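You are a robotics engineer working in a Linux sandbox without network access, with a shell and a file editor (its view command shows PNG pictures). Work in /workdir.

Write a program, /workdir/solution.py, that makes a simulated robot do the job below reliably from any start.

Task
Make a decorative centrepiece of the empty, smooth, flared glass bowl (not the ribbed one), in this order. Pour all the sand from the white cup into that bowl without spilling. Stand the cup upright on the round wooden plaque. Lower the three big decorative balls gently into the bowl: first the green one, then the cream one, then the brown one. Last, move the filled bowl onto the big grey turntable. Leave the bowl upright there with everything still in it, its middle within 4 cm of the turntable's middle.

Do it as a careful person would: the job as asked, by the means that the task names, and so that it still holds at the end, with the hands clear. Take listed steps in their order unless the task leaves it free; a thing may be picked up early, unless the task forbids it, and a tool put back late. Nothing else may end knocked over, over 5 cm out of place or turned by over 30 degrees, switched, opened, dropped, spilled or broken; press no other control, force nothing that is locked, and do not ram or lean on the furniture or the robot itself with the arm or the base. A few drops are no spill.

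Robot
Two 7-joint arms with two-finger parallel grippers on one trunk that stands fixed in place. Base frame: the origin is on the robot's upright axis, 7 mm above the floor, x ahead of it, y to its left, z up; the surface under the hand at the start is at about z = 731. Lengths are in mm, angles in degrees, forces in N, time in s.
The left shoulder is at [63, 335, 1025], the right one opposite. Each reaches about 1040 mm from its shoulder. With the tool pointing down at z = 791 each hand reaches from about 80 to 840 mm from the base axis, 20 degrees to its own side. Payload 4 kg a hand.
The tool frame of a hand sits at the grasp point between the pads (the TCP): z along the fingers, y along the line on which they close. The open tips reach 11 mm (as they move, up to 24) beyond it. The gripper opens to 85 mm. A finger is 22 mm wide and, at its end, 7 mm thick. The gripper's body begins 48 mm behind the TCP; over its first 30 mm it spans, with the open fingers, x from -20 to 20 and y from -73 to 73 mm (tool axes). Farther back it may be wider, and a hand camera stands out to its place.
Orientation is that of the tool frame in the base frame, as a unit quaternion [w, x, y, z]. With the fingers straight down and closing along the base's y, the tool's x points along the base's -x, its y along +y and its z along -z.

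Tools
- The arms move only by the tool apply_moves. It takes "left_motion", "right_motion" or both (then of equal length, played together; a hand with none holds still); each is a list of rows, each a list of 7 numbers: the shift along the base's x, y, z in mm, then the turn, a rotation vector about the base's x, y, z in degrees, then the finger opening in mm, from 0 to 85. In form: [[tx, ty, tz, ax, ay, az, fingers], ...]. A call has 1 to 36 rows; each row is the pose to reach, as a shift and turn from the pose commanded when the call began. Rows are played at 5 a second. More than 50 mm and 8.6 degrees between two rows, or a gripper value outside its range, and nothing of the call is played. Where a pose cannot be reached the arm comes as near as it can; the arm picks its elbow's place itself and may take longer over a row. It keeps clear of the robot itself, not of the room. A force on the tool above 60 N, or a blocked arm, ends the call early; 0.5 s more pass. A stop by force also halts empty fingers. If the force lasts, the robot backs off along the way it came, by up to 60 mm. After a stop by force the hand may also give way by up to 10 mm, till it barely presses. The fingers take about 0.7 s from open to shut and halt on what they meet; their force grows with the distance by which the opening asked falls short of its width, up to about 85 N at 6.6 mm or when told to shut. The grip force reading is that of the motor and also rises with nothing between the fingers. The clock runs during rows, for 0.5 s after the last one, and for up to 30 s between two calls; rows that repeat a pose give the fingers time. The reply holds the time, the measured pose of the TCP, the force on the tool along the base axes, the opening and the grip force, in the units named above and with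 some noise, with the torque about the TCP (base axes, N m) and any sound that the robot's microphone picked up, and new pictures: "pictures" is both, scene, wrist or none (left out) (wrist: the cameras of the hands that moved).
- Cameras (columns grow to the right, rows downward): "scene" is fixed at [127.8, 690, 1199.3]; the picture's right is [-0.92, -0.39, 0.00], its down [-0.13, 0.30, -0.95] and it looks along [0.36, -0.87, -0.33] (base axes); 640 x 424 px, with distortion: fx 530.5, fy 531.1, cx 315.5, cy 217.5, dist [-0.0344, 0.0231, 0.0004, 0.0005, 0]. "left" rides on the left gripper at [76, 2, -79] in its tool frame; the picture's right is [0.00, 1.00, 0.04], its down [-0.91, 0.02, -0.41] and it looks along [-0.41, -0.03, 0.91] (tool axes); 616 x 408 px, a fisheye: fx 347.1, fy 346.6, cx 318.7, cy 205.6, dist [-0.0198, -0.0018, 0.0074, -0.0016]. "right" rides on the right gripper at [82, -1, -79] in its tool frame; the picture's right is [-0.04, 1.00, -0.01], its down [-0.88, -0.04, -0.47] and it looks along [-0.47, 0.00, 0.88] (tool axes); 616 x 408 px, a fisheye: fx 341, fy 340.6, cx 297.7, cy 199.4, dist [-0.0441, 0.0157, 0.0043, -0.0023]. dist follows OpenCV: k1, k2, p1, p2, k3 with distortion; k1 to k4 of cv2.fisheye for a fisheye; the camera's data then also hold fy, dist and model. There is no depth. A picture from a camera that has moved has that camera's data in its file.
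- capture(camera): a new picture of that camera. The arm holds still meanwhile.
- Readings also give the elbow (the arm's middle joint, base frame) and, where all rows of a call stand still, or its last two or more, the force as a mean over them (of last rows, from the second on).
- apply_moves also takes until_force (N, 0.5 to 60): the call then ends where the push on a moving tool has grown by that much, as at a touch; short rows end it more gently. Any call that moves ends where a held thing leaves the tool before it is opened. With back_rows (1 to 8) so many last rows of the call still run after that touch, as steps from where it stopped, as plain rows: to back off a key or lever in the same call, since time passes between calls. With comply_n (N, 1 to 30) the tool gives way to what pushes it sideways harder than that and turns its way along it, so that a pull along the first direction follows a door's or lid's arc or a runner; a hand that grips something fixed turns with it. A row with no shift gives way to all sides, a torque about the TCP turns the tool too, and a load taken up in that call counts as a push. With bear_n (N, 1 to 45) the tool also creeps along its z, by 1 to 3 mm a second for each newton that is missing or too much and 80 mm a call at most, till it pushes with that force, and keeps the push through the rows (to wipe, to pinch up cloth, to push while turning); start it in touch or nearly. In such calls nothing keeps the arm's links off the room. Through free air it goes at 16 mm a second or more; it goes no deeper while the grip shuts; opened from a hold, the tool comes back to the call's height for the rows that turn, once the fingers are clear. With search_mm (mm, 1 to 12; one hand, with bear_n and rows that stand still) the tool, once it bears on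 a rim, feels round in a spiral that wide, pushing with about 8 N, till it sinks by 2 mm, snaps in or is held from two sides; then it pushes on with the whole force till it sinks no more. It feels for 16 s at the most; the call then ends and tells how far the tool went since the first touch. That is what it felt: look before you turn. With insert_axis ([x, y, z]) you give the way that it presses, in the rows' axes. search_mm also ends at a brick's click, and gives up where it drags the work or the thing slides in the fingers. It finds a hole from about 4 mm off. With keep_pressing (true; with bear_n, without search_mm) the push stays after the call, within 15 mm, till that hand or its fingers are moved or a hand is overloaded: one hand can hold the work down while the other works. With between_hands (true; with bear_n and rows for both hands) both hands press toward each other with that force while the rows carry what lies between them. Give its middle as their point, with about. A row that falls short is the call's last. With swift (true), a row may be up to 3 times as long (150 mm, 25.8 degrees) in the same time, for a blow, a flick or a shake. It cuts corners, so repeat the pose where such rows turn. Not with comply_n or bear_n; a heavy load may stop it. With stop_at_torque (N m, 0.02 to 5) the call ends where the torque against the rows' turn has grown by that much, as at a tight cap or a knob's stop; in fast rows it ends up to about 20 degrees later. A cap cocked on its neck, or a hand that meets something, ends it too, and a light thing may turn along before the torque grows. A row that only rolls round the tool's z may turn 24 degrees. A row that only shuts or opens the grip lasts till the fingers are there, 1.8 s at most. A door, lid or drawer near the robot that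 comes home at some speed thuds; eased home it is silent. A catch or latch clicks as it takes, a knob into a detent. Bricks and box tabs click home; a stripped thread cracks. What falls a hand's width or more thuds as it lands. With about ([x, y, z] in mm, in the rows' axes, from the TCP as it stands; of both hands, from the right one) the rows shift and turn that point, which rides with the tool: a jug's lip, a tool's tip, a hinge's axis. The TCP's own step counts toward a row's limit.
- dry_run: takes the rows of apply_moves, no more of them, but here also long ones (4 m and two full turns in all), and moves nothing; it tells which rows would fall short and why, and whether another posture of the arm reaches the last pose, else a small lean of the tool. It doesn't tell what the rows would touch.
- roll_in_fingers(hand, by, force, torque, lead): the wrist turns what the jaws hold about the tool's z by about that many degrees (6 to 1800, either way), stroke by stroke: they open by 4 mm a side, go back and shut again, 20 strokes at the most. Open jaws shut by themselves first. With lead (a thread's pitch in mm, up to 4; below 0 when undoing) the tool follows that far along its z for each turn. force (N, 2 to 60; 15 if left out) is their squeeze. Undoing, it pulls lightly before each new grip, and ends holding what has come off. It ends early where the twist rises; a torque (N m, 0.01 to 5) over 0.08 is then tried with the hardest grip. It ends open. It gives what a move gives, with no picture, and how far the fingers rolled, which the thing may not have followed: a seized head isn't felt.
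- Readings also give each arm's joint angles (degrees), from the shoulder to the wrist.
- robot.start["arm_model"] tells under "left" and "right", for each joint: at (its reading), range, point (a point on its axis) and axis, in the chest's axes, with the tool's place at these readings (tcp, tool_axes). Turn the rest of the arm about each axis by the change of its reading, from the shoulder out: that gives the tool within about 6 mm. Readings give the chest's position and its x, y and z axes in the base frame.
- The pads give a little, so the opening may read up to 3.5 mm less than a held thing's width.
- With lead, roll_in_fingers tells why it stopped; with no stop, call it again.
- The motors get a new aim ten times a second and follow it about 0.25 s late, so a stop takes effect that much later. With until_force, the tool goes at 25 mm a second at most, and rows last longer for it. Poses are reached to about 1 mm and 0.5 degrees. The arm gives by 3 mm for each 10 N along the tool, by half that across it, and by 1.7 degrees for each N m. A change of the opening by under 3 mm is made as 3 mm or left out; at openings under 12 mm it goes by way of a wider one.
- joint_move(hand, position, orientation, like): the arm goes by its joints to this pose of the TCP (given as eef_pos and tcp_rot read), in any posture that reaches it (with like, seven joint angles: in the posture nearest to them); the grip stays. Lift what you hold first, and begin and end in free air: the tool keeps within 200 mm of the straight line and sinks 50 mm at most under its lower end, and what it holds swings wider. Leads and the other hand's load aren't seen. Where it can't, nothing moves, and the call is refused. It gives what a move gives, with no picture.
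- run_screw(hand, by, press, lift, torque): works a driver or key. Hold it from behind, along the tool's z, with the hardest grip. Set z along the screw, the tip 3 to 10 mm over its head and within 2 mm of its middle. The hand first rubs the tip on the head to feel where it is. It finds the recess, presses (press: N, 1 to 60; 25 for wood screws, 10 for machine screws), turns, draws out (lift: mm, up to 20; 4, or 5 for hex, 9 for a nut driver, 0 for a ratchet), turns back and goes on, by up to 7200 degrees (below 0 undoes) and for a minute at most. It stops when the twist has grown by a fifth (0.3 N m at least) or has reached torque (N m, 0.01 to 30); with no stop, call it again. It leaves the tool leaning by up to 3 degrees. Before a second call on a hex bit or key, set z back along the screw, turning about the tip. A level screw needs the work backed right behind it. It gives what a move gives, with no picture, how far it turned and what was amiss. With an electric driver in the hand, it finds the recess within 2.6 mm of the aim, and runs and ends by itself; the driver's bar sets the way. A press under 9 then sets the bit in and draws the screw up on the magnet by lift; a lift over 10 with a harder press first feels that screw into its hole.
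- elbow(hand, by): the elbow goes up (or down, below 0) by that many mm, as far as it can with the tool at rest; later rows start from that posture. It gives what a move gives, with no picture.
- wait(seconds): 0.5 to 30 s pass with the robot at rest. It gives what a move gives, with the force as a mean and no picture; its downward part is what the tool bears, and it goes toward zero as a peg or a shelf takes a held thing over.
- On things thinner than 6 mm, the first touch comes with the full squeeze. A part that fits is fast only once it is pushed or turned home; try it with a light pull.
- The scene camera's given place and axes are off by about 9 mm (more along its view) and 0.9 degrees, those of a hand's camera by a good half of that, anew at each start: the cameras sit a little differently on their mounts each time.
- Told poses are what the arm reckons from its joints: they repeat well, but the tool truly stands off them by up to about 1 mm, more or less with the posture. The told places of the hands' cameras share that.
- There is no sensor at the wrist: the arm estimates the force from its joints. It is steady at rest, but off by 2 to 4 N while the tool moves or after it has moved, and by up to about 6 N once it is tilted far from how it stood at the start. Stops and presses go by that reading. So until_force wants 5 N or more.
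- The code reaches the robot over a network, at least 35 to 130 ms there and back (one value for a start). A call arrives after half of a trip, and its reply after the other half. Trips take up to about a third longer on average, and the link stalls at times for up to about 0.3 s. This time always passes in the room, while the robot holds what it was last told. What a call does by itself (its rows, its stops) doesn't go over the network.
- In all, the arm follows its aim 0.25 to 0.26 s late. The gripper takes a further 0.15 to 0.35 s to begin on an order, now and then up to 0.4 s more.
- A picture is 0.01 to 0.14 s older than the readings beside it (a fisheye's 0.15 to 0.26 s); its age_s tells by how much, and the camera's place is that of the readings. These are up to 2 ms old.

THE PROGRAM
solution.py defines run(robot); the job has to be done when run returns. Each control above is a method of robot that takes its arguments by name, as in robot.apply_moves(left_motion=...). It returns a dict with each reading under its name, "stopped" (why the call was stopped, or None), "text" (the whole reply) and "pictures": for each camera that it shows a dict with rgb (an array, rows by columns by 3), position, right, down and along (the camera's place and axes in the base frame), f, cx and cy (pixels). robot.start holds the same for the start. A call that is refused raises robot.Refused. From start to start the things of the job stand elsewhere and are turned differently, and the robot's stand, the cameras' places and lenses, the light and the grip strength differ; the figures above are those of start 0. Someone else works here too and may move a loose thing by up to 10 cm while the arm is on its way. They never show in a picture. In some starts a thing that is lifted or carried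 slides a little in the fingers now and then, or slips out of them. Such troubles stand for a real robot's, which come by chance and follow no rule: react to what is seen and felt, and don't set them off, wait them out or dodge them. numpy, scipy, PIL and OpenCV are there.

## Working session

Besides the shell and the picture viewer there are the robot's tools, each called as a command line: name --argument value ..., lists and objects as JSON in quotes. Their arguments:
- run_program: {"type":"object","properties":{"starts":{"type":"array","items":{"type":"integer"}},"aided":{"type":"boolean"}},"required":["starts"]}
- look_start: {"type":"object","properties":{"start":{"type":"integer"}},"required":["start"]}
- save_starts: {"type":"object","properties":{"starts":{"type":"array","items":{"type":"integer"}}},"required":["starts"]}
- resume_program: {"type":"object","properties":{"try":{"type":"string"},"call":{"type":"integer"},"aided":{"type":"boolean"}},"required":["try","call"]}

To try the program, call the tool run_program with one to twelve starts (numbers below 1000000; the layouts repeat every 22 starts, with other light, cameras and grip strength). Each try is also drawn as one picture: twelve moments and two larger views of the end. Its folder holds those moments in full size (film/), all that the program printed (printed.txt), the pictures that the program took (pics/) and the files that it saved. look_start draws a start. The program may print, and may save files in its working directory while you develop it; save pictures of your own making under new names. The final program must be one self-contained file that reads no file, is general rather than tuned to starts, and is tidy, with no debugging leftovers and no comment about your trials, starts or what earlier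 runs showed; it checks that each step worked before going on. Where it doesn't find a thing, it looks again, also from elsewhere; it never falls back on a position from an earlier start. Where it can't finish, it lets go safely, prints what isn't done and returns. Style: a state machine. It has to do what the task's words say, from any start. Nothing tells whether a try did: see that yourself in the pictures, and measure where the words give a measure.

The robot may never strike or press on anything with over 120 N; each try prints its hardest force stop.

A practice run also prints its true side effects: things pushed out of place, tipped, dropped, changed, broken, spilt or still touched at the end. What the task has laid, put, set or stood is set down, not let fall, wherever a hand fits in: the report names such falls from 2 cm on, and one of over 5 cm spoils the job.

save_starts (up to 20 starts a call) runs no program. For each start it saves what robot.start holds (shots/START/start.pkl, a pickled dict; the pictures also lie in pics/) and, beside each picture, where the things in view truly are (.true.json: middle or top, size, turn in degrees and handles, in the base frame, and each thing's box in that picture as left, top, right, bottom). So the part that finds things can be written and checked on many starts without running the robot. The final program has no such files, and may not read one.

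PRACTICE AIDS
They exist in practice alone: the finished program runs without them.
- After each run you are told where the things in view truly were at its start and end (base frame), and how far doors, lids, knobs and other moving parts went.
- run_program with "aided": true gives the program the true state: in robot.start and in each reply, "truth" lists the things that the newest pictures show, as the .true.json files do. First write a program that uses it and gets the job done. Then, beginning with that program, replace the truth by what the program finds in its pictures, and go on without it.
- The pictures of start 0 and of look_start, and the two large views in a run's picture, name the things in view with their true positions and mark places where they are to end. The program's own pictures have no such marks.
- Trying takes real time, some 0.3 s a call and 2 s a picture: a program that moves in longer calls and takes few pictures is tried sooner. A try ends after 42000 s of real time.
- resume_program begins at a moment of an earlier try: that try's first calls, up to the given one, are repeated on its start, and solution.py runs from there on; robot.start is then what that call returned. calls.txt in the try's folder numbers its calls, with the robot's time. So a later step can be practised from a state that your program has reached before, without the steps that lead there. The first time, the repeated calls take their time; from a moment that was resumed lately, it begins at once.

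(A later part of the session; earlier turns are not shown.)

```bash
cd /workdir/dev && ls -la && wc -l m_*.py && cat build.sh ed.py dbg.py lg.sh && cat m_motion.py
```

```text
total 200
drwxr-xr-x 2 agent agent  4096 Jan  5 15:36 .
drwxr-xr-x 8 agent agent  4096 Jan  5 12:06 ..
-rwxr-xr-x 1 agent agent   382 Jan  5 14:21 build.sh
-rw-r--r-- 1 agent agent  1534 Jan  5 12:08 cam0.py
-rw-r--r-- 1 agent agent  5820 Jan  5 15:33 dbg.py
-rw-r--r-- 1 agent agent  2718 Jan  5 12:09 e1.py
-rw-r--r-- 1 agent agent  3244 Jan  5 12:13 e2.py
-rw-r--r-- 1 agent agent  2923 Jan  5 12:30 e3.py
-rw-r--r-- 1 agent agent   661 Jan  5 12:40 e4.py
-rw-r--r-- 1 agent agent   377 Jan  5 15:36 ed.py
-rw-r--r-- 1 agent agent  4382 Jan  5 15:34 fake.py
-rw-r--r-- 1 agent agent  2235 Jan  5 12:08 kin0.py
-rwxr-xr-x 1 agent agent   343 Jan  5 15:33 lg.sh
-rw-r--r-- 1 agent agent 46005 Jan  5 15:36 m_job.py
-rw-r--r-- 1 agent agent 11345 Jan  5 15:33 m_motion.py
-rw-r--r-- 1 agent agent 17674 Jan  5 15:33 m_things.py
-rw-r--r-- 1 agent agent  8159 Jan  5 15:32 m_view.py
-rw-r--r-- 1 agent agent   791 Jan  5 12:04 mont.py
-rw-r--r-- 1 agent agent  2206 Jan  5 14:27 off.py
-rw-r--r-- 1 agent agent   846 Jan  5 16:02 rp.py
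-rw-r--r-- 1 agent agent   943 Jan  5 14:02 t1.py
-rw-r--r-- 1 agent agent  1089 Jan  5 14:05 t2.py
-rw-r--r-- 1 agent agent   941 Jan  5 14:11 t3.py
-rw-r--r-- 1 agent agent   971 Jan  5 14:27 t4.py
-rw-r--r-- 1 agent agent  1151 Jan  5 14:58 t5.py
-rw-r--r-- 1 agent agent   613 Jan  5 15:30 t6.py
-rw-r--r-- 1 agent agent   872 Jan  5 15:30 t7.py
-rw-r--r-- 1 agent agent   397 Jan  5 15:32 t8.py
-rw-r--r-- 1 agent agent   892 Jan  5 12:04 truth.py
-rw-r--r-- 1 agent agent   403 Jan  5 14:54 vw.py
  908 m_job.py
  280 m_motion.py
  343 m_things.py
  170 m_view.py
 1701 total
#!/bin/bash
# usage: build.sh [final] ; concatenates the modules into solution.py (with dev logging unless final)
cd /workdir/dev
if [ "$1" = final ]; then cat m_motion.py m_view.py m_things.py m_job.py > ../solution.py
else cat m_motion.py m_view.py m_things.py m_job.py dbg.py $1 > ../solution.py; fi
python3 -c "exec(open('/workdir/solution.py').read())" && wc -l ../solution.py
class F:
    def __init__(s,n): s.n='/workdir/dev/'+n+'.py'; s.s=open(s.n).read()
    def rep(s,a,b):
        assert a in s.s,a
        s.s=s.s.replace(a,b); s.save()
    def between(s,a,b,new):
        i=s.s.index(a); j=s.s.index(b,i); s.s=s.s[:i]+new+s.s[j:]; s.save()
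    def save(s): open(s.n,'w').write(s.s)
J,T,M,V,D=map(F,('m_job','m_things','m_motion','m_view','dbg'))


# ======== DEV ONLY
import pickle as _pk, traceback as _tb, time as _time
np.set_printoptions(precision=1,suppress=True,linewidth=200)
_LOG=[]; _J=[]; _VIEWS=[]; _N=[0]; _TR={}
def _log(*a): _LOG.append(f"[{_N[0]} {_J[0].link.readings['clock']:.0f}s] "+' '.join(str(x) for x in a))
_print=print
def print(*a): _log('PRINT',*a); _print(*a)
def _truth(th):
    T=_J[0].link.readings.get('truth') or []
    n={'white cup':'sand cup','flared bowl':'flared bowl','wooden plaque':'round wooden plaque','turntable':'turntable','spray can':'black spray paint can','ribbed bowl':'ribbed bowl'}.get(th.name,'decorative ball')
    out=[]
    for t in T:
        if t['name']==n:
            c=np.array(t.get('centre',t.get('top')),float)
            if not th.ball and 'foot_top_z' in t and 'plaque' not in n: c[2]=t['foot_top_z'][1]
            out.append((c,t.get('tilt')))
    return out
def _err(th,c):
    o=_truth(th)
    if not o: return ''
    t,tilt=min(o,key=lambda t:norm(t[0]-c)); return f'err {c-t}'+('' if th.ball or not tilt else f' truetilt {tilt}')
def _wrap(cls,name,after):
    f=getattr(cls,name)
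    def g(self,*a,**k):
        r=f(self,*a,**k); after(self,r,*a,**k); return r
    setattr(cls,name,g)
def _call(self,r,name,**k):
    _N[0]+=1
    extra=[l for l in r['text'].split('\n') if not l.startswith(('left','right','chest','clock','taken','stops so far'))]
    if extra: _log('  !',name,['touch' if 'as was asked' in e else e.split('; the commanded')[0][:200] for e in extra],_J[0].arm.read('eef_pos'),_J[0].arm.read('ft_force'),_J[0].arm.read('opening'))
    _watch(r,name)
_ALL=[]; _HELD=[None,None]
def _watch(r,name):
    T=r.get('truth') or []; j=_J[0]
    _ALL.append(dict(n=_N[0],name=name,**{k:v for k,v in r.items() if k not in ('pictures','arm_model')}))
    p,R=j.arm.pose; held=None; N={'white cup':'sand cup','flared bowl':'flared bowl'}
    if j.hold:
        o=[t for t in T if t['name']==N.get(j.hold.thing.name,'decorative ball')]
        if o:
            held=min(o,key=lambda t:norm(t['centre']-p)); rel=R.T@(held['centre']-p)
            if _HELD[0] is not j.hold.taken_at: _HELD[:]=j.hold.taken_at,rel
            if norm(rel-_HELD[1])>(3 if j.arm.squeezes() else 12): _log('TRUE slid',j.hold.thing.name,name,rel-_HELD[1],'tilt',held.get('tilt'),'op',j.arm.read('opening'),j.arm.read('gripper_force')); _HELD[1]=rel
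    for t in T:
        if t['name'] not in ('sand cup','flared bowl','decorative ball','round wooden plaque','turntable','ribbed bowl','black spray paint can'): continue
        c=np.array(t.get('centre',t.get('top')),float); L=_TR.setdefault(t['name'],[])
        if not L or min(norm(c-x) for x in L)>6 or t is held:
            inb='ball' in t['name'] and any(norm(c[:2]-b['centre'][:2])<70 for b in T if b['name']=='flared bowl')
            if L and (_N[0]>30 or 'ball' not in t['name'] or len(L)>2) and t is not held and not inb: _log('TRUE moved',t['name'],name,c,'by',round(min(norm(c-x) for x in L)),'tcp',p.round())
            if 'ball' not in t['name']: L.clear()
            L.append(c)
_wrap(Link,'call',_call)
_vi=View.__init__
def _vinit(self,picture,hand,mount,pose,opening):
    _vi(self,picture,hand,mount,pose,opening); self.id=len(_VIEWS); _VIEWS.append((self,{k:v for k,v in picture.items() if k!='rgb'},hand,pose,float(opening),_N[0]))
    if len(_VIEWS)>14:
        v=_VIEWS[-15]; _VIEWS[-15]=(np.packbits(v[0].clear>0),)+v[1:]
View.__init__=_vinit
_wrap(Thing,'find',lambda s,r,views,*a,**k:_log('   find',s.name,'v',[v.id for v in views],' '.join(f'{f.score:.2f}@{norm(f.centre-r[0].centre):.0f}' for f in r),r[0].centre,f'r {r[0].radius:.1f}',_err(s,r[0].centre)))
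_wrap(Workplace,'sight',lambda s,r,th,views,**k:_log('  sight',th.name,'NONE' if r is None else f'{r.score:.2f} moved {norm(r.centre-th.centre):.1f} {_err(th,r.centre)}'))
_wrap(Thing,'fit_held',lambda s,r,v,po,c,ax:_log('  held',s.name,'v',v.id,f'{r[0]:.2f} d',r[1]-c,'' if s.ball else f'tilt {np.degrees(np.arccos(min((po[1]@r[2])[2],1))):.1f}',_err(s,po[0]+po[1]@r[1]),'op',_J[0].arm.read('opening'),_J[0].arm.read('gripper_force')))
_ss=sand_share
def sand_share(v,*a):
    r=_ss(v,*a); _log('  sand v',v.id,f'{r:.3f}'); return r
_wrap(Cup,'find_dropped',lambda s,r,views,*a:_log('   dropped v',[v.id for v in views],f'{r[0]:.2f}',r[1]-r[2]*s.height/2,r[2]*57,_err(s,r[1]-r[2]*s.height/2)))
_wrap(Job,'close_on',lambda s,r,th,w,sq:_log('  closed',th.name,f'{w:.1f}',s.arm.fingers,s.arm.read('opening'),s.arm.read('gripper_force'),'q',s.arm.joints))
_wrap(Workplace,'lower',lambda s,r,pose,**k:_log('  lowered',s.arm.pose[0]-pose[0],'F',s.arm.read('ft_force'),'q',s.arm.joints,'rel bowl',s.arm.pose[0]+s.arm.pose[1]@s.hold.centre-at_height(s.bowl.centre,s.table)))
_wrap(Workplace,'sight_in_bowl',lambda s,r,b,v:_log('  inbowl',b.name,r,b.centre-s.bowl.centre+s.bowl.height*UP))
_wrap(Workplace,'measure',lambda s,r:_log('  table',f'{s.table:.1f}',s.mounts,[(t.name,t.centre,_err(t,t.centre)) for t in s.clutter]))
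_bp=best_plan
def best_plan(o,r,what,**k):
    t=_time.time(); p,tr=_bp(o,r,what,**k); _log('  plan',what,f'margin {tr.margin:.0f} clear {tr.clearance:.0f} qend',tr.postures[-1].round(),f'{_time.time()-t:.1f}s'); return p,tr
def _state(n):
    f=getattr(Job,n)
    def g(self): _log('STATE',n); return f(self)
    setattr(Job,n,g)
for _s in State:
    if _s is not State.DONE: _state(_s.name.lower())
def run(robot):
    j=Job(robot); _J.append(j); t=_time.time()
    try: j.run()
    except Exception: _log(_tb.format_exc()); _print(_tb.format_exc()[-600:])
    _log('real',round(_time.time()-t),'cpu',round(_time.process_time()))
    open('log.txt','w').write('\n'.join(_LOG)+'\n')
    _pk.dump(dict(replies=_ALL,mounts=j.mounts,views=[((np.packbits(v[0].clear>0) if isinstance(v[0],View) else v[0]),)+v[1:] for v in _VIEWS]),open('views.pkl','wb'))
#!/bin/bash
# lg.sh run [pattern] [width]
grep -E "${2:-TRUE|PRINT|heard|stopped|real|Traceback|Error}" /workdir/runs/$1/log.txt | sed -e 's/  */ /g' -e 's/\[ /[/g' -e 's/(left hand): the force on the tool changed by as much as was asked; the commanded pose now lies on the row.s line, as far along as the tool got/touch/' | cut -c1-${3:-260}
"""Make a centrepiece: pour the sand into the flared bowl, stand the cup on the plaque, lower the
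green, cream and brown balls into the bowl, and move the bowl onto the turntable.

The hand cameras calibrate themselves in a survey, and every thing is found by fitting its round
outline. The left arm does the work; the right one watches what a held cup hides. Each motion is
rehearsed on a model of the arm first. The job runs as a state machine (see Job).
"""
import contextlib
import copy
import itertools
from collections import Counter, namedtuple
from enum import Enum, auto

import cv2
import numpy as np
from scipy.optimize import least_squares
from scipy.spatial.distance import cdist
from scipy.spatial.transform import Rotation

HANDS = ("left", "right")
UP = np.array([0.0, 0.0, 1.0])
OPEN = 85.0


class Trouble(Exception):
    """A step did not work as planned."""


# ---------------------------------------------------------------- geometry

def norm(v):
    return np.linalg.norm(v, axis=-1)


def unit(v):
    return v / np.maximum(norm(v), 1e-9)[..., None]


def turn(axis, degrees):
    """Rotation matrix for a turn about a unit axis."""
    return cv2.Rodrigues(np.radians(degrees) * np.asarray(axis, float))[0]


def rotvec(rot):
    """Rotation vector of a rotation matrix, in degrees."""
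    return Rotation.from_matrix(rot).as_rotvec(degrees=True)


def heading(degrees):
    """Level unit vector(s) at an azimuth."""
    a = np.radians(degrees)
    return np.stack([np.cos(a), np.sin(a), np.zeros_like(a)], -1)


def azimuth(v):
    return np.degrees(np.arctan2(v[..., 1], v[..., 0]))


def wrap(degrees):
    return (degrees + 180.0) % 360.0 - 180.0


def at_height(p, z):
    return np.array([p[0], p[1], z], float)


def tool_axes(az, lean, roll=0.0):
    """Fingers leaning from straight down toward azimuth az; at roll 0 the camera is on that side."""
    return turn(UP, az) @ turn([0, 1, 0], -lean) @ np.diag([1.0, -1.0, -1.0]) @ turn(UP, roll)


def resample(poses, step, angle):
    """Rows along a chain of poses that start and end softly, at most step mm and angle degrees apart."""
    turns = [rotvec(b[1] @ a[1].T) for a, b in zip(poses, poses[1:])]
    spans = [max(norm(b[0] - a[0]) / step, norm(w) / angle, 1e-6) for a, b, w in zip(poses, poses[1:], turns)]
    marks = np.r_[0.0, np.cumsum(spans)]
    count = 1
    while True:
        pace = np.minimum(1.0, np.minimum(np.arange(1, count + 1), np.arange(count, 0, -1)) / 3.0)
        if pace.sum() >= marks[-1]:
            break
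        count += 1
    rows = []
    for s in np.cumsum(pace) * marks[-1] / pace.sum():
        i = min(np.searchsorted(marks, s) - 1, len(spans) - 1)
        u = (s - marks[i]) / spans[i]
        rows.append((poses[i][0] + u * (poses[i + 1][0] - poses[i][0]), turn(turns[i], u) @ poses[i][1]))
    return rows


# ---------------------------------------------------------------- arms

def tip_reach(opening):
    """How far the finger tips stand beyond the TCP."""
    return 24.0 - 13.0 * (opening / OPEN) ** 2.5


def hand_spheres(opening):
    """The hand as spheres (x, y, z, radius) in the tool frame."""
    half, tip = opening / 2, tip_reach(opening)
    side = [(x, half + 3.5, tip - 4, 4.5) for x in (-7, 0, 7)] + [(x, half + 6, tip - 16, 7) for x in (-5, 5)]
    side += [(0, half + 11, tip - 33, 13), (0, half + 16, tip - 55, 18), (0, 25 + 0.6 * half, -70, 22),
             (55, 25, -155, 27)]
    middle = [(0, 0, -88, 40), (0, 0, -130, 46), (85, 0, -92, 30), (55, 0, -112, 20), (-48, 0, -122, 27)]
    return np.vstack([side, np.array(side) * [1, -1, 1, 1], middle])


def carried(spheres, pose):
    """Spheres of the tool frame in the base frame."""
    return np.c_[pose[0] + spheres[:, :3] @ pose[1].T, spheres[:, 3]]


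def shifted(pose, up=0.0, back=0.0):
    """The pose raised, and drawn back along the fingers."""
    return pose[0] + up * UP - back * pose[1][:, 2], pose[1]


class Kinematics:
    """Joint model of one arm; angles in degrees."""

    def __init__(self, start, hand):
        model = start["arm_model"][hand]
        origin, axes = np.array(start["chest position"]), np.array(start["chest axes"])
        self.zero = np.array(model["at"])
        self.low, self.high = np.array(model["range"]).T
        self.points = np.array(model["point"]) @ axes + origin
        self.axes = unit(np.array(model["axis"]) @ axes)
        self.tcp = np.array(model["tcp"]) @ axes + origin
        self.tool = (np.array(model["tool_axes"]) @ axes).T
        self.shoulder = at_height(self.points[0], self.points[1][2])

    def forward(self, q):
        """TCP, tool axes, and the points and axes of the joints."""
        rot, shift, points, axes = np.eye(3), np.zeros(3), [], []
        for point, axis, angle in zip(self.points, self.axes, q - self.zero):
            points.append(rot @ point + shift)
            axes.append(rot @ axis)
            rot = rot @ turn(axis, angle)
            shift = points[-1] - rot @ point
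        return rot @ self.tcp + shift, rot @ self.tool, np.array(points), np.array(axes)

    def track(self, q, pose, free=np.ones(7), rounds=6):
        """Least joint change from q that reaches the pose, and by how many mm it still misses."""
        for _ in range(rounds):
            tcp, rot, points, axes = self.forward(q)
            error = np.r_[pose[0] - tcp, 300 * np.radians(rotvec(pose[1] @ rot.T))]
            if norm(error) < 0.3:
                break
            jac = np.vstack([np.cross(axes, tcp - points).T, 300 * axes.T]) * free
            change = np.degrees(jac.T @ np.linalg.solve(jac @ jac.T + 30 * np.eye(6), error))
            q = np.clip(q + change / max(1.0, np.abs(change).max() / 25), self.low, self.high)
        return q, norm(error)

    def outward(self, p):
        """Azimuth of the arm's own upright plane when the TCP is at p."""
        return azimuth(np.asarray(p)[:2] - self.shoulder[:2])

    def stretch(self, p):
        return norm(p[:2] - self.shoulder[:2])

    def spheres(self, q, tool):
        """The arm's links and the given spheres of its tool frame, in the base frame."""
        tcp, rot, points, _ = self.forward(q)
        chain = points[1], points[3], points[5], points[6]
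        links = np.vstack([np.linspace(a, b, 7)[:-1] for a, b in zip(chain, chain[1:])])
        radii = np.repeat([62, 52, 60, 48], [8, 4, 1, 5])
        return np.vstack([np.c_[links, radii], carried(tool, (tcp, rot))])

    def margin(self, q):
        return np.minimum(q - self.low, self.high - q).min()

    def wrist(self, pose):
        return pose[0] - norm(self.tcp - self.points[5]) * pose[1][:, 2]

    def spans(self, pose):
        """Whether the arm is long enough for a pose."""
        length = norm(self.points[3] - self.points[1]) + norm(self.points[5] - self.points[3])
        return norm(self.wrist(pose) - self.shoulder) < length - 6

    def posture(self, pose, bends=(60, -60)):
        """Elbow-up joint angles for a pose with the most room to the joints' ends, or None."""
        best = None
        for bend in bends if self.spans(pose) else ():
            q = np.array([self.outward(self.wrist(pose)) * self.axes[0][2], 35, 0, 95, 0, bend, 0.0])
            x = self.forward(q)[1].T @ pose[1][:, 0]
            q[6] = np.clip(azimuth(x) * (self.axes[6] @ self.tool[:, 2]), -150, 150)
            q, miss = self.track(q, pose, free=np.array([1, 1, 0, 1, 1, 1, 1.0]), rounds=25)
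            q, miss = self.track(q, pose) if miss < 40 else (q, miss)
            room = min(self.margin(q), 40) - 0.1 * abs(q[4])
            if miss < 1 and self.margin(q) > 4 and (best is None or room > best[0]):
                best = room, q
        return None if best is None else best[1]


class Arm:
    """One arm, moved by absolute poses (position, tool axes)."""

    def __init__(self, link, hand):
        self.link, self.hand = link, hand
        self.kin = Kinematics(link.robot.start, hand)
        self.fingers = OPEN

    def read(self, name):
        return np.array(self.link.readings[f"{self.hand}_{name}"], float)

    @property
    def pose(self):
        return self.read("eef_pos"), Rotation.from_quat(np.roll(self.read("tcp_rot"), -1)).as_matrix()

    @property
    def joints(self):
        return self.read("joint angles")

    def planar(self, p, lean, roll=0.0):
        """The pose at p with the fingers leaning outward in the arm's own plane."""
        return np.array(p, float), tool_axes(self.kin.outward(p), lean, roll)

    def aimed(self, eye, target, roll):
        """A pose with the camera at eye, looking past the fingers at the target."""
        rot = self.planar(eye, 15, roll)[1]
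        swing = Rotation.align_vectors([unit(target - eye)], [rot @ unit(np.array([-0.33, 0, 0.94]))])[0]
        rot = swing.as_matrix() @ rot
        return eye - rot @ [79, 0, -79], rot

    def rows(self, poses):
        p, rot = self.pose
        return [[*map(float, q - p), *map(float, rotvec(r @ rot.T)), self.fingers] for q, r in poses]

    def move(self, *poses, step=45.0, angle=7.5, touch=None):
        """Go through the poses in straight lines. With touch (N), stop at that push and return True."""
        options = {"until_force": touch} if touch else {}
        rest = list(poses)
        while rest:
            path = resample([self.pose, *rest], step, angle)
            count = 22 if len(path) > 36 or (len(path) > 24 and angle > 4.5) else len(path)
            rest = path[count:]
            if rest:
                path = resample([self.pose, *path[:count]], step, angle)
            stopped = self.link.call("apply_moves", **{f"{self.hand}_motion": self.rows(path)}, **options)["stopped"]
            if stopped and touch and "as was asked" in stopped:
                return True
            self.check_arrival(path[-1], stopped)
        return False

    def check_arrival(self, pose, stopped):
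        if stopped:
            raise Trouble(stopped)
        if norm(self.pose[0] - pose[0]) > 10 or norm(rotvec(self.pose[1] @ pose[1].T)) > 5:
            raise Trouble(f"the {self.hand} hand fell short of its pose")

    def set_fingers(self, opening):
        self.fingers = float(np.clip(opening, 0, OPEN))
        self.link.call("apply_moves", **{f"{self.hand}_motion": [[0] * 6 + [self.fingers]] * 4})

    def squeezes(self):
        """Whether something keeps the fingers from the opening that they were told."""
        return self.read("opening") > self.fingers + 1.2 and self.read("gripper_force") > 5

    def jump(self, pose, q):
        """Go by the joints through free air to a pose, in the posture q."""
        quat = np.roll(Rotation.from_matrix(pose[1]).as_quat(), 1)
        reply = self.link.call("joint_move", hand=self.hand, position=pose[0].tolist(),
                               orientation=quat.tolist(), like=q.tolist())
        self.check_arrival(pose, reply["stopped"])


class Link:
    """The robot's calls, with the newest readings kept."""

    def __init__(self, robot):
        self.robot = robot
        self.readings = dict(robot.start)

    def call(self, name, **arguments):
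        try:
            reply = getattr(self.robot, name)(**arguments)
        except self.robot.Refused as refusal:
            raise Trouble(f"{name} was refused: {refusal}") from refusal
        self.readings.update(reply)
        return reply
```

```bash
cd /workdir/dev && cat m_view.py
```

```text
# ---------------------------------------------------------------- pictures

Tone = namedtuple("Tone", "light red yellow")  # logarithmic, against the white of the table


def sample(image, uv):
    """Values of an image at pixel positions of any shape; 0 outside."""
    flat = uv.reshape(-1, 2).astype(np.float32)
    grid = np.pad(flat, ((0, -len(flat) % 256), (0, 0))).reshape(-1, 256, 2)
    values = cv2.remap(image, grid, None, cv2.INTER_LINEAR)
    return values.reshape(-1, *image.shape[2:])[:len(flat)].reshape(uv.shape[:-1] + image.shape[2:])


def blur(image, sigma):
    return cv2.GaussianBlur(image, (0, 0), sigma)


def ramp(x, low, high):
    return np.clip((x - low) / (high - low), 0, 1)


def circle(centres, radius, normals, count):
    """Points round circles with the given centres and unit normals."""
    a = unit(np.cross(normals, [0.6, 0.8, 0.013]))
    b = np.cross(normals, a)
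    angles = np.linspace(0, 2 * np.pi, count, endpoint=False)[:, None]
    return centres[..., None, :] + radius * (a[..., None, :] * np.cos(angles) + b[..., None, :] * np.sin(angles))


def sphere_outline(centres, radius, eye, count):
    sight = centres - eye
    sine = np.minimum(radius / norm(sight), 0.98)[..., None]
    return circle(centres - radius * sine * unit(sight), (radius * np.sqrt(1 - sine ** 2))[..., None], unit(sight), count)


class View:
    """A picture of a hand camera. The mount holds that camera's error: shift (mm) and turn (degrees)."""

    def __init__(self, picture, hand, mount, tool_pose, opening):
        self.hand, self.mount = hand, mount
        self.rgb = np.ascontiguousarray(picture["rgb"], np.uint8)
        self.told_eye = np.array(picture["position"], float)
        self.told_axes = Rotation.from_matrix(np.array([picture[k] for k in ("right", "down", "along")]).T).as_matrix()
        self.focal = np.array([picture["f"], picture.get("fy", picture["f"])], np.float32)
        self.middle = np.array([picture["cx"], picture["cy"]], np.float32)
        self.dist = np.array(picture["dist"], np.float32)

        soft = blur(self.rgb.astype(np.float32), 1.0)
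        self.clear = np.ones(soft.shape[:2], np.float32)
        self.hide_fingers(tool_pose, opening)
        seen = soft[self.clear > 0]
        level = seen.mean(1)
        white = np.median(seen[level >= np.median(level)], axis=0)
        self.soft = soft / white
        logs = np.log((blur(soft, 1.0) + 4) / (white + 4))
        self.tones = np.dstack([logs.mean(2), logs[..., 0] - logs[..., 1], logs[..., 1] - logs[..., 2]])
        gy, gx = np.gradient(self.soft, axis=(0, 1))
        self.tensor = np.dstack([(gx * gx - gy * gy).mean(2), (2 * gx * gy).mean(2), (gx * gx + gy * gy).mean(2)])
        self.grain = max(float(np.sqrt(np.percentile(self.tensor[..., 2][soft.min(2) < 245], 30))), 0.0015)
        self.cache = {}

    def hide(self, points, border=5):
        """Leave out the part of the picture that these points span."""
        ahead = unit(points - self.eye) @ self.axes[:, 2] > 0.2
        if ahead.sum() >= 3:
            hull = cv2.convexHull(np.round(self.project(points[ahead])).astype(np.int32))
            cv2.fillConvexPoly(self.clear, hull, 0)
            cv2.polylines(self.clear, [hull], True, 0, 2 * border)

    def hide_fingers(self, tool_pose, opening):
        half, tip = opening / 2, tip_reach(opening)
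        pad = [(x, half + y, tip + z) for x in (-11, 11) for y, z in ((0, 0), (8, 0), (16, -22), (22, -42), (0, -42))]
        links = [(x, y, z) for x in (-20, 20) for y, z in
                 ((half, tip - 40), (half + 32, tip - 42), (75, -62), (20, -62), (half, -62))]
        for part in (pad, links):
            for side in (-1, 1):
                self.hide(tool_pose[0] + (np.array(part) * [1, side, 1]) @ tool_pose[1].T, border=9)

    def unmasked(self):
        """This view with no part left out."""
        view = copy.copy(self)
        view.clear = np.ones_like(self.clear)
        return view

    @property
    def eye(self):
        return self.told_eye + self.told_axes @ self.mount[:3]

    @property
    def axes(self):
        return self.told_axes @ turn(self.mount[3:], 1.0)

    def project(self, points):
        local = ((points - self.eye) @ self.axes).astype(np.float32)
        across = np.hypot(local[..., 0], local[..., 1]) + 1e-6
        angle = np.arctan2(across, local[..., 2])
        square, k = np.minimum(angle * angle, 1.5), self.dist
        bent = angle * (1 + square * (k[0] + square * (k[1] + square * (k[2] + square * k[3]))))
        return local[..., :2] * (bent / across)[..., None] * self.focal + self.middle

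    def sight_lines(self, uv):
        """Unit rays in the camera's own axes."""
        flat = (uv - self.middle) / self.focal
        bent, k = norm(flat) + 1e-9, self.dist
        angle = bent
        for _ in range(8):
            square = np.minimum(angle * angle, 1.5)
            angle = bent / (1 + square * (k[0] + square * (k[1] + square * (k[2] + square * k[3]))))
        return np.c_[flat * (np.sin(angle) / bent)[:, None], np.cos(angle)].astype(float)

    def on_edge(self, uv, along, sigma):
        """Up to 1 where an edge runs along that direction within about sigma pixels; below 0 where one crosses it."""
        sigma = 1.5 ** round(np.log(max(sigma, 0.7)) / np.log(1.5))
        if sigma not in self.cache:
            tensor = blur(self.tensor, sigma)
            self.cache[sigma] = tensor[..., :2] / (tensor[..., 2:] + 2 * self.grain ** 2)
        field, along = sample(self.cache[sigma], uv), unit(along)
        return field[..., 0] * (along[..., 1] ** 2 - along[..., 0] ** 2) - field[..., 1] * 2 * along.prod(-1)

    def tone(self, uv):
        return Tone(*np.moveaxis(sample(self.tones, uv), -1, 0))


def match_features(views):
    """Rays to the same spot from two views each: (view indices, rays in the cameras' own axes)."""
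    sift = cv2.SIFT_create(900, contrastThreshold=0.012, enable_precise_upscale=True)
    features = []
    for view in views:
        mask = cv2.erode(view.clear.astype(np.uint8), np.ones((15, 15), np.uint8))
        points, codes = sift.detectAndCompute(cv2.cvtColor(view.rgb, cv2.COLOR_RGB2GRAY), mask)
        features.append((view.sight_lines(cv2.KeyPoint_convert(points)), np.sqrt(codes)) if len(points) > 8 else None)
    pairs, rays = [], []
    for i, first in enumerate(features):
        for j, second in enumerate(features[:i]):
            if first is None or second is None or norm(views[i].eye - views[j].eye) < 40:
                continue
            for best, rival in cv2.BFMatcher().knnMatch(first[1], second[1], k=2):
                if best.distance < 0.85 * rival.distance:
                    pairs.append((i, j))
                    rays.append((first[0][best.queryIdx], second[0][best.trainIdx]))
    return np.array(pairs, int).reshape(-1, 2), np.array(rays).reshape(-1, 2, 3)


def calibrate(views, mounts):
    """Find how the cameras truly sit, so that rays to the same spots meet. Returns those spots."""
    pairs, rays = match_features(views)

    def meet():
        eyes, axes = np.array([v.eye for v in views])[pairs], np.array([v.axes for v in views])[pairs]
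        a, b = np.einsum("nkij,nkj->kni", axes, rays)
        base, cross = eyes[:, 1] - eyes[:, 0], np.cross(a, b)
        depths = [np.sum(np.cross(base, r) * cross, 1) / (norm(cross) ** 2 + 1e-9) for r in (b, a)]
        pixels = 345 * np.sum(base * cross, 1) / np.hypot(norm(np.cross(base, a)), norm(np.cross(base, b)))
        return pixels, np.minimum(*depths), eyes[:, 0] + depths[0][:, None] * a

    def residuals(x):
        mounts["left"][:], mounts["right"][:] = x[:6], x[6:]
        pixels = meet()[0] / 0.5
        return np.r_[np.sign(pixels) * np.sqrt(np.log1p(pixels ** 2)), x / np.tile([6, 6, 11, 0.45, 0.45, 0.45], 2)]

    x = np.zeros(12)
    for limit in (14.0, 4.0, 1.5):
        pixels, depth, _ = meet()
        good = (np.abs(pixels) < limit) & (depth > 120) & (depth < 2500)
        pairs, rays = pairs[good], rays[good]
        x = least_squares(residuals, x, x_scale=np.tile([8, 8, 8, 1, 1, 1], 2), max_nfev=40).x
        residuals(x)
    return meet()[2]
```

```bash
cd /workdir/dev && cat m_things.py
```

```text
# ---------------------------------------------------------------- things

# Each colour test takes the tones inside and outside an outline and gives 0 to 1.

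def green(t, _):
    return ramp(t.yellow, 0.1, 0.22) * ramp(t.red, 0.04, -0.03)


def brown(t, _):
    return ramp(t.red, 0.14, 0.24) * ramp(t.yellow, 0.05, 0.15)


def cream(t, outside):
    pale = ramp(t.yellow, 0.28, 0.2) * ramp(np.abs(t.red - 0.02), 0.14, 0.08) * ramp(t.light - outside.light, -0.6, -0.3)
    warmer = ramp(t.yellow - outside.yellow, -0.005, 0.035) * ramp(t.light - outside.light + 3 * t.yellow, -0.3, -0.1)
    return pale * np.maximum(warmer, 0.5 * ramp(outside.yellow - t.yellow, 0.08, 0.15))


def wood(t, _):
    return ramp(t.yellow + t.red, 0.07, 0.16) * ramp(t.red, 0.27, 0.2) * ramp(t.red, -0.04, 0.0)


def sand(t, _):
    return ramp(t.yellow, 0.07, 0.16) * ramp(t.light, -0.25, -0.5) * ramp(np.abs(t.red - 0.11), 0.17, 0.12)


def grey(t, _):
    return ramp(np.hypot(t.red, t.yellow), 0.18, 0.1) * ramp(t.light, -1.0, -0.7)


def black(t, _):
    return ramp(t.light, -0.45, -0.75) * ramp(np.hypot(t.red, t.yellow), 0.22, 0.12)


Find = namedtuple("Find", "score centre radius")


class Thing:
    """A round thing, known by a level circle (its rim or top edge) or, for a ball, by its sphere.

    Nominal sizes are in mm; height is that of the circle or the ball's middle over what it stands on.
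    """

    def __init__(self, name, radius, height, colour=None, ball=False, colour_depth=0.0, dark_line=False):
        self.name, self.colour, self.ball, self.dark_line = name, colour, ball, dark_line
        self.nominal_radius, self.nominal_height = radius, height
        self.radius, self.height, self.colour_depth = radius, height, colour_depth
        self.centre, self.axis = None, UP

    @property
    def scale(self):
        return self.radius / self.nominal_radius

    @property
    def upright(self):
        return self.axis[2] > 0.97

    def rescale(self, scale):
        self.radius, self.height = scale * self.nominal_radius, scale * self.nominal_height

    def outline(self, view, centres, radius, count, axis=UP):
        """Pixels of the outline for each candidate centre."""
        if self.ball:
            return view.project(sphere_outline(centres, radius, view.eye, count))
        return view.project(circle(centres, radius, axis, count))

    def edge_evidence(self, views, centres, radius, slack, axis=UP):
        """For each candidate centre, how much of its outline lies within slack mm of an edge."""
        agreed, seen = 0.0, 0.1 * len(views)
        for view in views:
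            uv = self.outline(view, centres, radius, 28 if len(centres) > 500 else 72, axis)
            along = np.roll(uv, -1, 1) - np.roll(uv, 1, 1)
            agree = view.on_edge(uv, along, slack * view.focal[0] / norm(centres - view.eye).min())
            clear = sample(view.clear, uv)
            agreed, seen = agreed + (agree * clear).mean(1), seen + clear.mean(1)
        return np.maximum(agreed, 0) / np.maximum(seen, 0.55)

    def colour_evidence(self, views, centres, radius, inner=0.7, outer=1.25):
        """For each candidate centre, how well the colour fits, judged on an inner and an outer ring."""
        agreed, seen = 0.05, 0.1
        for view in views:
            sight = unit(view.eye - centres)
            drift = self.colour_depth * radius * norm(sight[:, :2]) / np.maximum(sight[:, 2], 0.1)
            middles = centres + unit(sight * [1, 1, 0]) * np.minimum(drift, 0.55 * radius)[:, None]
            inside = self.outline(view, middles, (0.3 if self.colour_depth else inner) * radius, 12)
            outside = self.outline(view, centres, outer * radius, 12)
            clear = sample(view.clear, inside) * ramp(drift, 1.1 * radius, 0.7 * radius)[:, None]
            agreed = agreed + (self.colour(view.tone(inside), view.tone(outside)) * clear).mean(1)
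            seen = seen + clear.mean(1)
        return 0.1 + 0.9 * agreed / seen

    def evidence(self, views, centres, radius, slack):
        score = self.edge_evidence(views, centres, radius, slack)
        return score * self.colour_evidence(views, centres, radius) if self.colour else score

    def edge_points(self, view, shape, reach, axis=UP):
        """Picture edges within reach mm of the outline: (pixels, their normals, weights)."""
        uv = self.outline(view, shape[:3], shape[3], 90, axis).astype(float)
        along = unit(np.roll(uv, -1, 0) - np.roll(uv, 1, 0))
        normal = along[:, ::-1] * [1, -1]
        distance, stride = norm(shape[:3] - view.eye), normal
        if self.dark_line:
            stride = normal * np.maximum(1, 280 / norm(circle(shape[:3], shape[3], axis, 90) - view.eye))[:, None]
            distance = max(distance, 280)
        reach = max(2.0, reach * view.focal[0] / distance)
        offsets = np.arange(-np.ceil(reach) - 3, np.ceil(reach) + 3.1, 0.5)
        grid = uv[:, None] + stride[:, None] * offsets[:, None]
        profile = np.mean([sample(view.soft, grid + k * along[:, None]) for k in (-1.5, 0, 1.5)], axis=0)
        offsets = offsets[5:-5]
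        if self.dark_line:
            level = profile.mean(2)
            strength = np.maximum(level[:, :-10] + level[:, 10:] - 2 * level[:, 5:-5], 0) / 5
        else:
            strength = np.sqrt((np.gradient(profile, 0.5, axis=1) ** 2).mean(2))[:, 5:-5]
        inner = strength[:, 1:-1]
        peaks = (inner > strength[:, :-2]) & (inner >= strength[:, 2:])
        merit = peaks * np.sqrt(inner) * np.exp(-(offsets[1:-1] / reach) ** 2)
        i, k = np.arange(len(uv)), merit.argmax(1) + 1
        left, top, right = strength[i, k - 1], strength[i, k], strength[i, k + 1]
        offset = offsets[k] + np.clip(0.25 * (right - left) / np.maximum(2 * top - left - right, 1e-9), -0.5, 0.5)
        weight = ramp(top / view.grain, 1.5, 4.0) * (merit.max(1) > 0) * (sample(view.clear, grid).min(1) > 0.99)
        return uv + stride * offset[:, None], normal, weight

    def misfit(self, view, shape, points, axis=UP):
        """Robust distances of edge points from the outline."""
        uv, normal, weight = points
        pixels = np.sum((self.outline(view, shape[:3], shape[3], len(uv), axis) - uv) * normal, 1)
        pixels /= np.hypot(0.6, 0.5 * view.focal[0] / norm(shape[:3] - view.eye))
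        return weight * np.sign(pixels) * np.sqrt(np.log1p(pixels ** 2))

    def fit(self, views, centre, radius, free=(0.05, 0.05), reaches=(6, 3, 2)):
        """Centre and radius that fit the edges best; free tells by how many mm height and radius may give."""
        first = np.r_[centre, radius]
        shape, give = first, np.r_[30, 30, free]
        for reach in reaches:
            points = [(v, self.edge_points(v, shape, reach)) for v in views]
            points = [(v, p) for v, p in points if p[2].any()]

            def residuals(x):
                return np.concatenate([(x - first) / give] + [self.misfit(v, x, p) for v, p in points])

            shape = descend(residuals, shape, np.full(4, 0.05))
        return shape[:3], shape[3]

    def find(self, views, area, heights, free=(0.05, 0.05), taken=()):
        """Likely places in an area (x from, x to, y from, y to), the best first."""
        pitch = 8.0 if area[3] - area[2] > 500 else 4.0
        grid = np.stack(np.meshgrid(np.arange(*area[:2], pitch), np.arange(*area[2:], pitch), heights), -1)
        grid = grid.reshape(-1, 3)
        score = self.evidence(views, grid, self.radius, 0.3 * pitch)
        for other in taken:
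            score[norm(grid[:, :2] - other.centre[:2]) < other.radius] = -1
        finds = []
        while len(finds) < 4 and not any(score.max() < 0.4 * f.score for f in finds):
            guess = grid[score.argmax()]
            score[norm(grid - guess) < 2 * pitch + 6] = -1
            centre, radius = self.fit(views, guess, self.radius, free)
            plausible = abs(radius - self.radius) < 2 * free[1] + 1 and abs(centre[2] - guess[2]) < 2 * free[0] + 4
            finds.append(Find(plausible * self.evidence(views, centre[None], radius, 0.8)[0], centre, radius))
        return sorted(finds, key=lambda f: -f.score)

    def fit_held(self, view, pose, centre, axis):
        """Score, centre and axis (tool frame) of the thing in the hand, which may have slid along the pads."""

        def slid(slide):
            rot = Rotation.from_rotvec(slide[..., 3:], degrees=True)
            return slide[..., :3] + rot.apply(centre), rot.apply(axis)

        def placed(slide):
            middle, normal = slid(slide)
            return pose[0] + middle @ pose[1].T, normal @ pose[1].T

        def scores(slides, slack):
            centres, axes = placed(slides)
            score = self.edge_evidence([view], centres, self.radius, slack, axes)
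            return score * self.colour_evidence([view], centres, self.radius, 0.94, 1.08) if self.ball else score

        def refined(first):
            slide = first
            for reach in (2.5, 1.5, 1):
                middle, normal = placed(slide)
                points = self.edge_points(view, np.r_[middle, self.radius], reach, normal)

                def residuals(x):
                    middle, normal = placed(x)
                    return np.r_[(x - first) / [2, 0.6, 2, 1.5, 1.5, 0.6],
                                 self.misfit(view, np.r_[middle, self.radius], points, normal)]

                slide = descend(residuals, slide, np.full(6, 0.05))
            return (scores(slide[None], 0.5)[0], *slid(slide))

        shifts, swings = np.arange(-15, 16, 1.5), np.arange(-24, 25, 4)
        sags = np.arange(-9, 10, 3) if self.dark_line else [0]
        grid = np.stack(np.meshgrid(shifts, 0, shifts, sags, swings, 0), -1).reshape(-1, 6)
        if self.ball:
            grid = np.c_[np.outer(np.arange(20), -pose[1][2] * [1, 0, 1]), np.zeros((20, 3))]
        stay, best = refined(np.zeros(6)), refined(grid[np.argmax(scores(grid, 0.9) * (1 - norm(grid) / 80))])
        return best if best[0] > 1.3 * stay[0] else stay

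    def distance(self, points):
        """Distance of points from the thing, taken as a sphere or a cylinder."""
        if self.ball:
            return norm(points - self.centre) - self.radius
        along = (points - self.centre) @ self.axis
        gaps = np.stack([norm(np.cross(points - self.centre, self.axis)) - self.radius - 1,
                         np.maximum(along - 2, -along - self.height)], -1)
        return norm(np.maximum(gaps, 0)) + np.minimum(gaps.max(-1), 0)

    def gap(self, spheres):
        return (self.distance(spheres[:, :3]) - spheres[:, 3]).min()


class Cup(Thing):
    """The cup, which can also be found by its whole outline when it has fallen over."""

    def outline_evidence(self, views, middles, axes, slack):
        """For cups in any attitude, how much of the rim, the foot and both flanks lies on edges."""
        count = 12 if len(middles) > 2000 else 28
        foot, half = 0.8 * self.radius, axes * self.height / 2
        taper = (self.radius - foot) / self.height
        spokes = circle(np.zeros_like(axes), 1.0, axes, count)
        agreed, seen, white = 0.0, 0.15 * len(views), 0.0
        for view in views:
            sight = view.eye - middles
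            rise = np.sum(sight * axes, 1, keepdims=True)
            toward = sight - rise * axes
            cosine = np.clip((self.radius + taper * (rise - self.height / 2)) / norm(toward)[:, None], -1, 1)
            front = np.sum(spokes * unit(toward)[:, None], 2) > cosine
            lines = [((middles + half)[:, None] + self.radius * spokes, front | (rise > self.height / 2)),
                     ((middles - half)[:, None] + foot * spokes, front | (rise < -self.height / 2))]
            for side in (-1, 1):
                spoke = cosine * unit(toward) + side * np.sqrt(1 - cosine ** 2) * unit(np.cross(axes, toward))
                ends = middles - half + foot * spoke, middles + half + self.radius * spoke
                lines.append((np.linspace(*ends, count // 2, axis=1), cosine < 1))
            for points, shown in lines:
                uv = view.project(points)
                weight = sample(view.clear, uv) * shown / (2.4 * count)
                agree = view.on_edge(uv, np.gradient(uv, axis=1), slack * view.focal[0] / np.median(norm(sight)))
                agreed, seen = agreed + (agree * weight).sum(1), seen + weight.sum(1)
            white = white + grey(view.tone(view.project(middles)), None) / len(views)
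        return agreed / seen * (0.3 + 0.7 * white)

    def settle(self, views, centre, axis):
        """Score, rim centre and axis of the best fit near these, by ever smaller random steps."""
        middle, chance = centre - axis * self.height / 2, np.random.default_rng(0)
        for spread in (5, 4, 3, 2.2, 1.6, 1.1, 0.8):
            steps = np.vstack([np.zeros(6), chance.normal(scale=spread, size=(400, 6))])
            middles, axes = middle + steps[:, :3] * [1, 1, 0.6], unit(axis + steps[:, 3:] / 32)
            scores = self.outline_evidence(views, middles, axes, 0.4 + 0.45 * spread)
            middle, axis = middles[scores.argmax()], axes[scores.argmax()]
        return scores.max(), middle + axis * self.height / 2, axis

    def find_dropped(self, views, area, table, taken):
        """Score, rim centre and axis of the cup, standing or lying on the table or on something low."""
        places = np.meshgrid(np.arange(*area[:2], 8.0), np.arange(*area[2:], 8.0), table + np.array([40, 56]))
        places = np.stack(places, -1).reshape(-1, 3)
        for other in taken:
            places = places[other.distance(places) > 15]
        attitudes = np.vstack([heading(np.arange(0, 360, 15)), UP])
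        middles, axes = np.repeat(places, len(attitudes), 0), np.tile(attitudes, (len(places), 1))
        score = np.concatenate([self.outline_evidence(views, middles[i:i + 20000], axes[i:i + 20000], 3.0)
                                for i in range(0, len(axes), 20000)])
        finds = []
        for _ in range(12):
            middle, axis = middles[score.argmax()], axes[score.argmax()]
            score[(norm(middles - middle) < 25) & (axes @ axis > 0.75)] = -1
            finds.append(self.settle(views, middle + axis * self.height / 2, axis))
        return max(finds, key=lambda find: find[0])


def descend(residuals, x, steps, rounds=5):
    """Gauss-Newton steps with numerical slopes."""
    for _ in range(rounds):
        now = residuals(x)
        slopes = np.array([(residuals(x + step) - now) / step.sum() for step in np.diag(steps)]).T
        change = np.linalg.lstsq(slopes, -now, rcond=None)[0]
        while np.sum(residuals(x + change) ** 2) > now @ now and np.abs(change / steps).max() > 0.3:
            change /= 2
        x = x + change
        if np.abs(change / steps).max() < 0.6:
            break
    return x


def around(p, reach):
    return p[0] - reach, p[0] + reach + 1, p[1] - reach, p[1] + reach + 1


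def find_cans(views, area, table, scale):
    """Tall spray cans, known by a black shoulder and head in all views."""
    grid = np.stack(np.meshgrid(np.arange(*area[:2], 5.0), np.arange(*area[2:], 5.0), [table]), -1).reshape(-1, 3)
    head = scale * np.r_[circle(175 * UP, 22, UP, 8), [190 * UP, 205 * UP, 215 * UP]]
    dark, seen = 0.0, 1.0
    for view in views:
        uv = view.project(grid[:, None] + head)
        clear = sample(view.clear, uv)
        dark, seen = dark + (black(view.tone(uv), None) * clear).mean(1), seen + clear.mean(1)
    score, cans = dark / seen, []
    while score.max() > 0.6:
        can = Thing("spray can", 36, 222)
        can.rescale(scale)
        can.centre = grid[score.argmax()] + can.height * UP
        score[norm(grid[:, :2] - can.centre[:2]) < 70] = 0
        cans.append(can)
    return cans


def sand_share(view, centre, radius, axis=UP):
    """How much of a disc looks like sand: its colour, and the grain that it shows at this distance."""
    uv = np.vstack([view.project(circle(centre, radius * np.sqrt(u), axis, 24)) for u in np.linspace(0.02, 1, 10)])
    level = view.soft.mean(2) + 0.03
    grain = blur(np.abs(level / blur(level, 4) - 1), 3) * norm(centre - view.eye)
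    return float(np.mean(sand(view.tone(uv), None) * ramp(sample(grain, uv), 11, 19)))


def bowl_wall(bowl):
    """The inner wall's profile: radii, and heights in the base frame."""
    rise = np.linspace(0, 1, 46)
    radii = np.interp(rise, [0, 0.28, 0.55, 0.79, 1], [32, 44, 55, 68, 85.5]) * bowl.scale
    return radii, bowl.centre[2] - (1 - rise) * bowl.height


def wall_distance(bowl, points):
    radii, heights = bowl_wall(bowl)
    across = norm(points[..., :2] - bowl.centre[:2])[..., None]
    distance = np.hypot(across - radii, points[..., 2:] - heights).min(-1)
    outside = (points[..., 2] < heights[-1]) & (across[..., 0] > np.interp(points[..., 2], heights, radii))
    return np.where(outside & (across[..., 0] < radii[-1]), -distance, distance)


def resting_place(bowl, radius, others, direction):
    """The lowest place for a ball on that side of the bowl, against the wall and the other balls."""
    radii, heights = bowl_wall(bowl)
    offsets = np.arange(10, 0.75 * bowl.radius)
    places = bowl.centre + offsets[:, None] * heading(direction)
    room = radius ** 2 - (radii - offsets[:, None]) ** 2
    places[:, 2] = np.where(room > 0, heights + np.sqrt(np.abs(room)), heights[0]).max(1)
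    for other in others:
        room = (radius + other.radius) ** 2 - norm(places[:, :2] - other.centre[:2]) ** 2
        places[:, 2] = np.maximum(places[:, 2], np.where(room > 0, other.centre[2] + np.sqrt(np.abs(room)), 0))
    return places[places[:, 2].argmin()]
```

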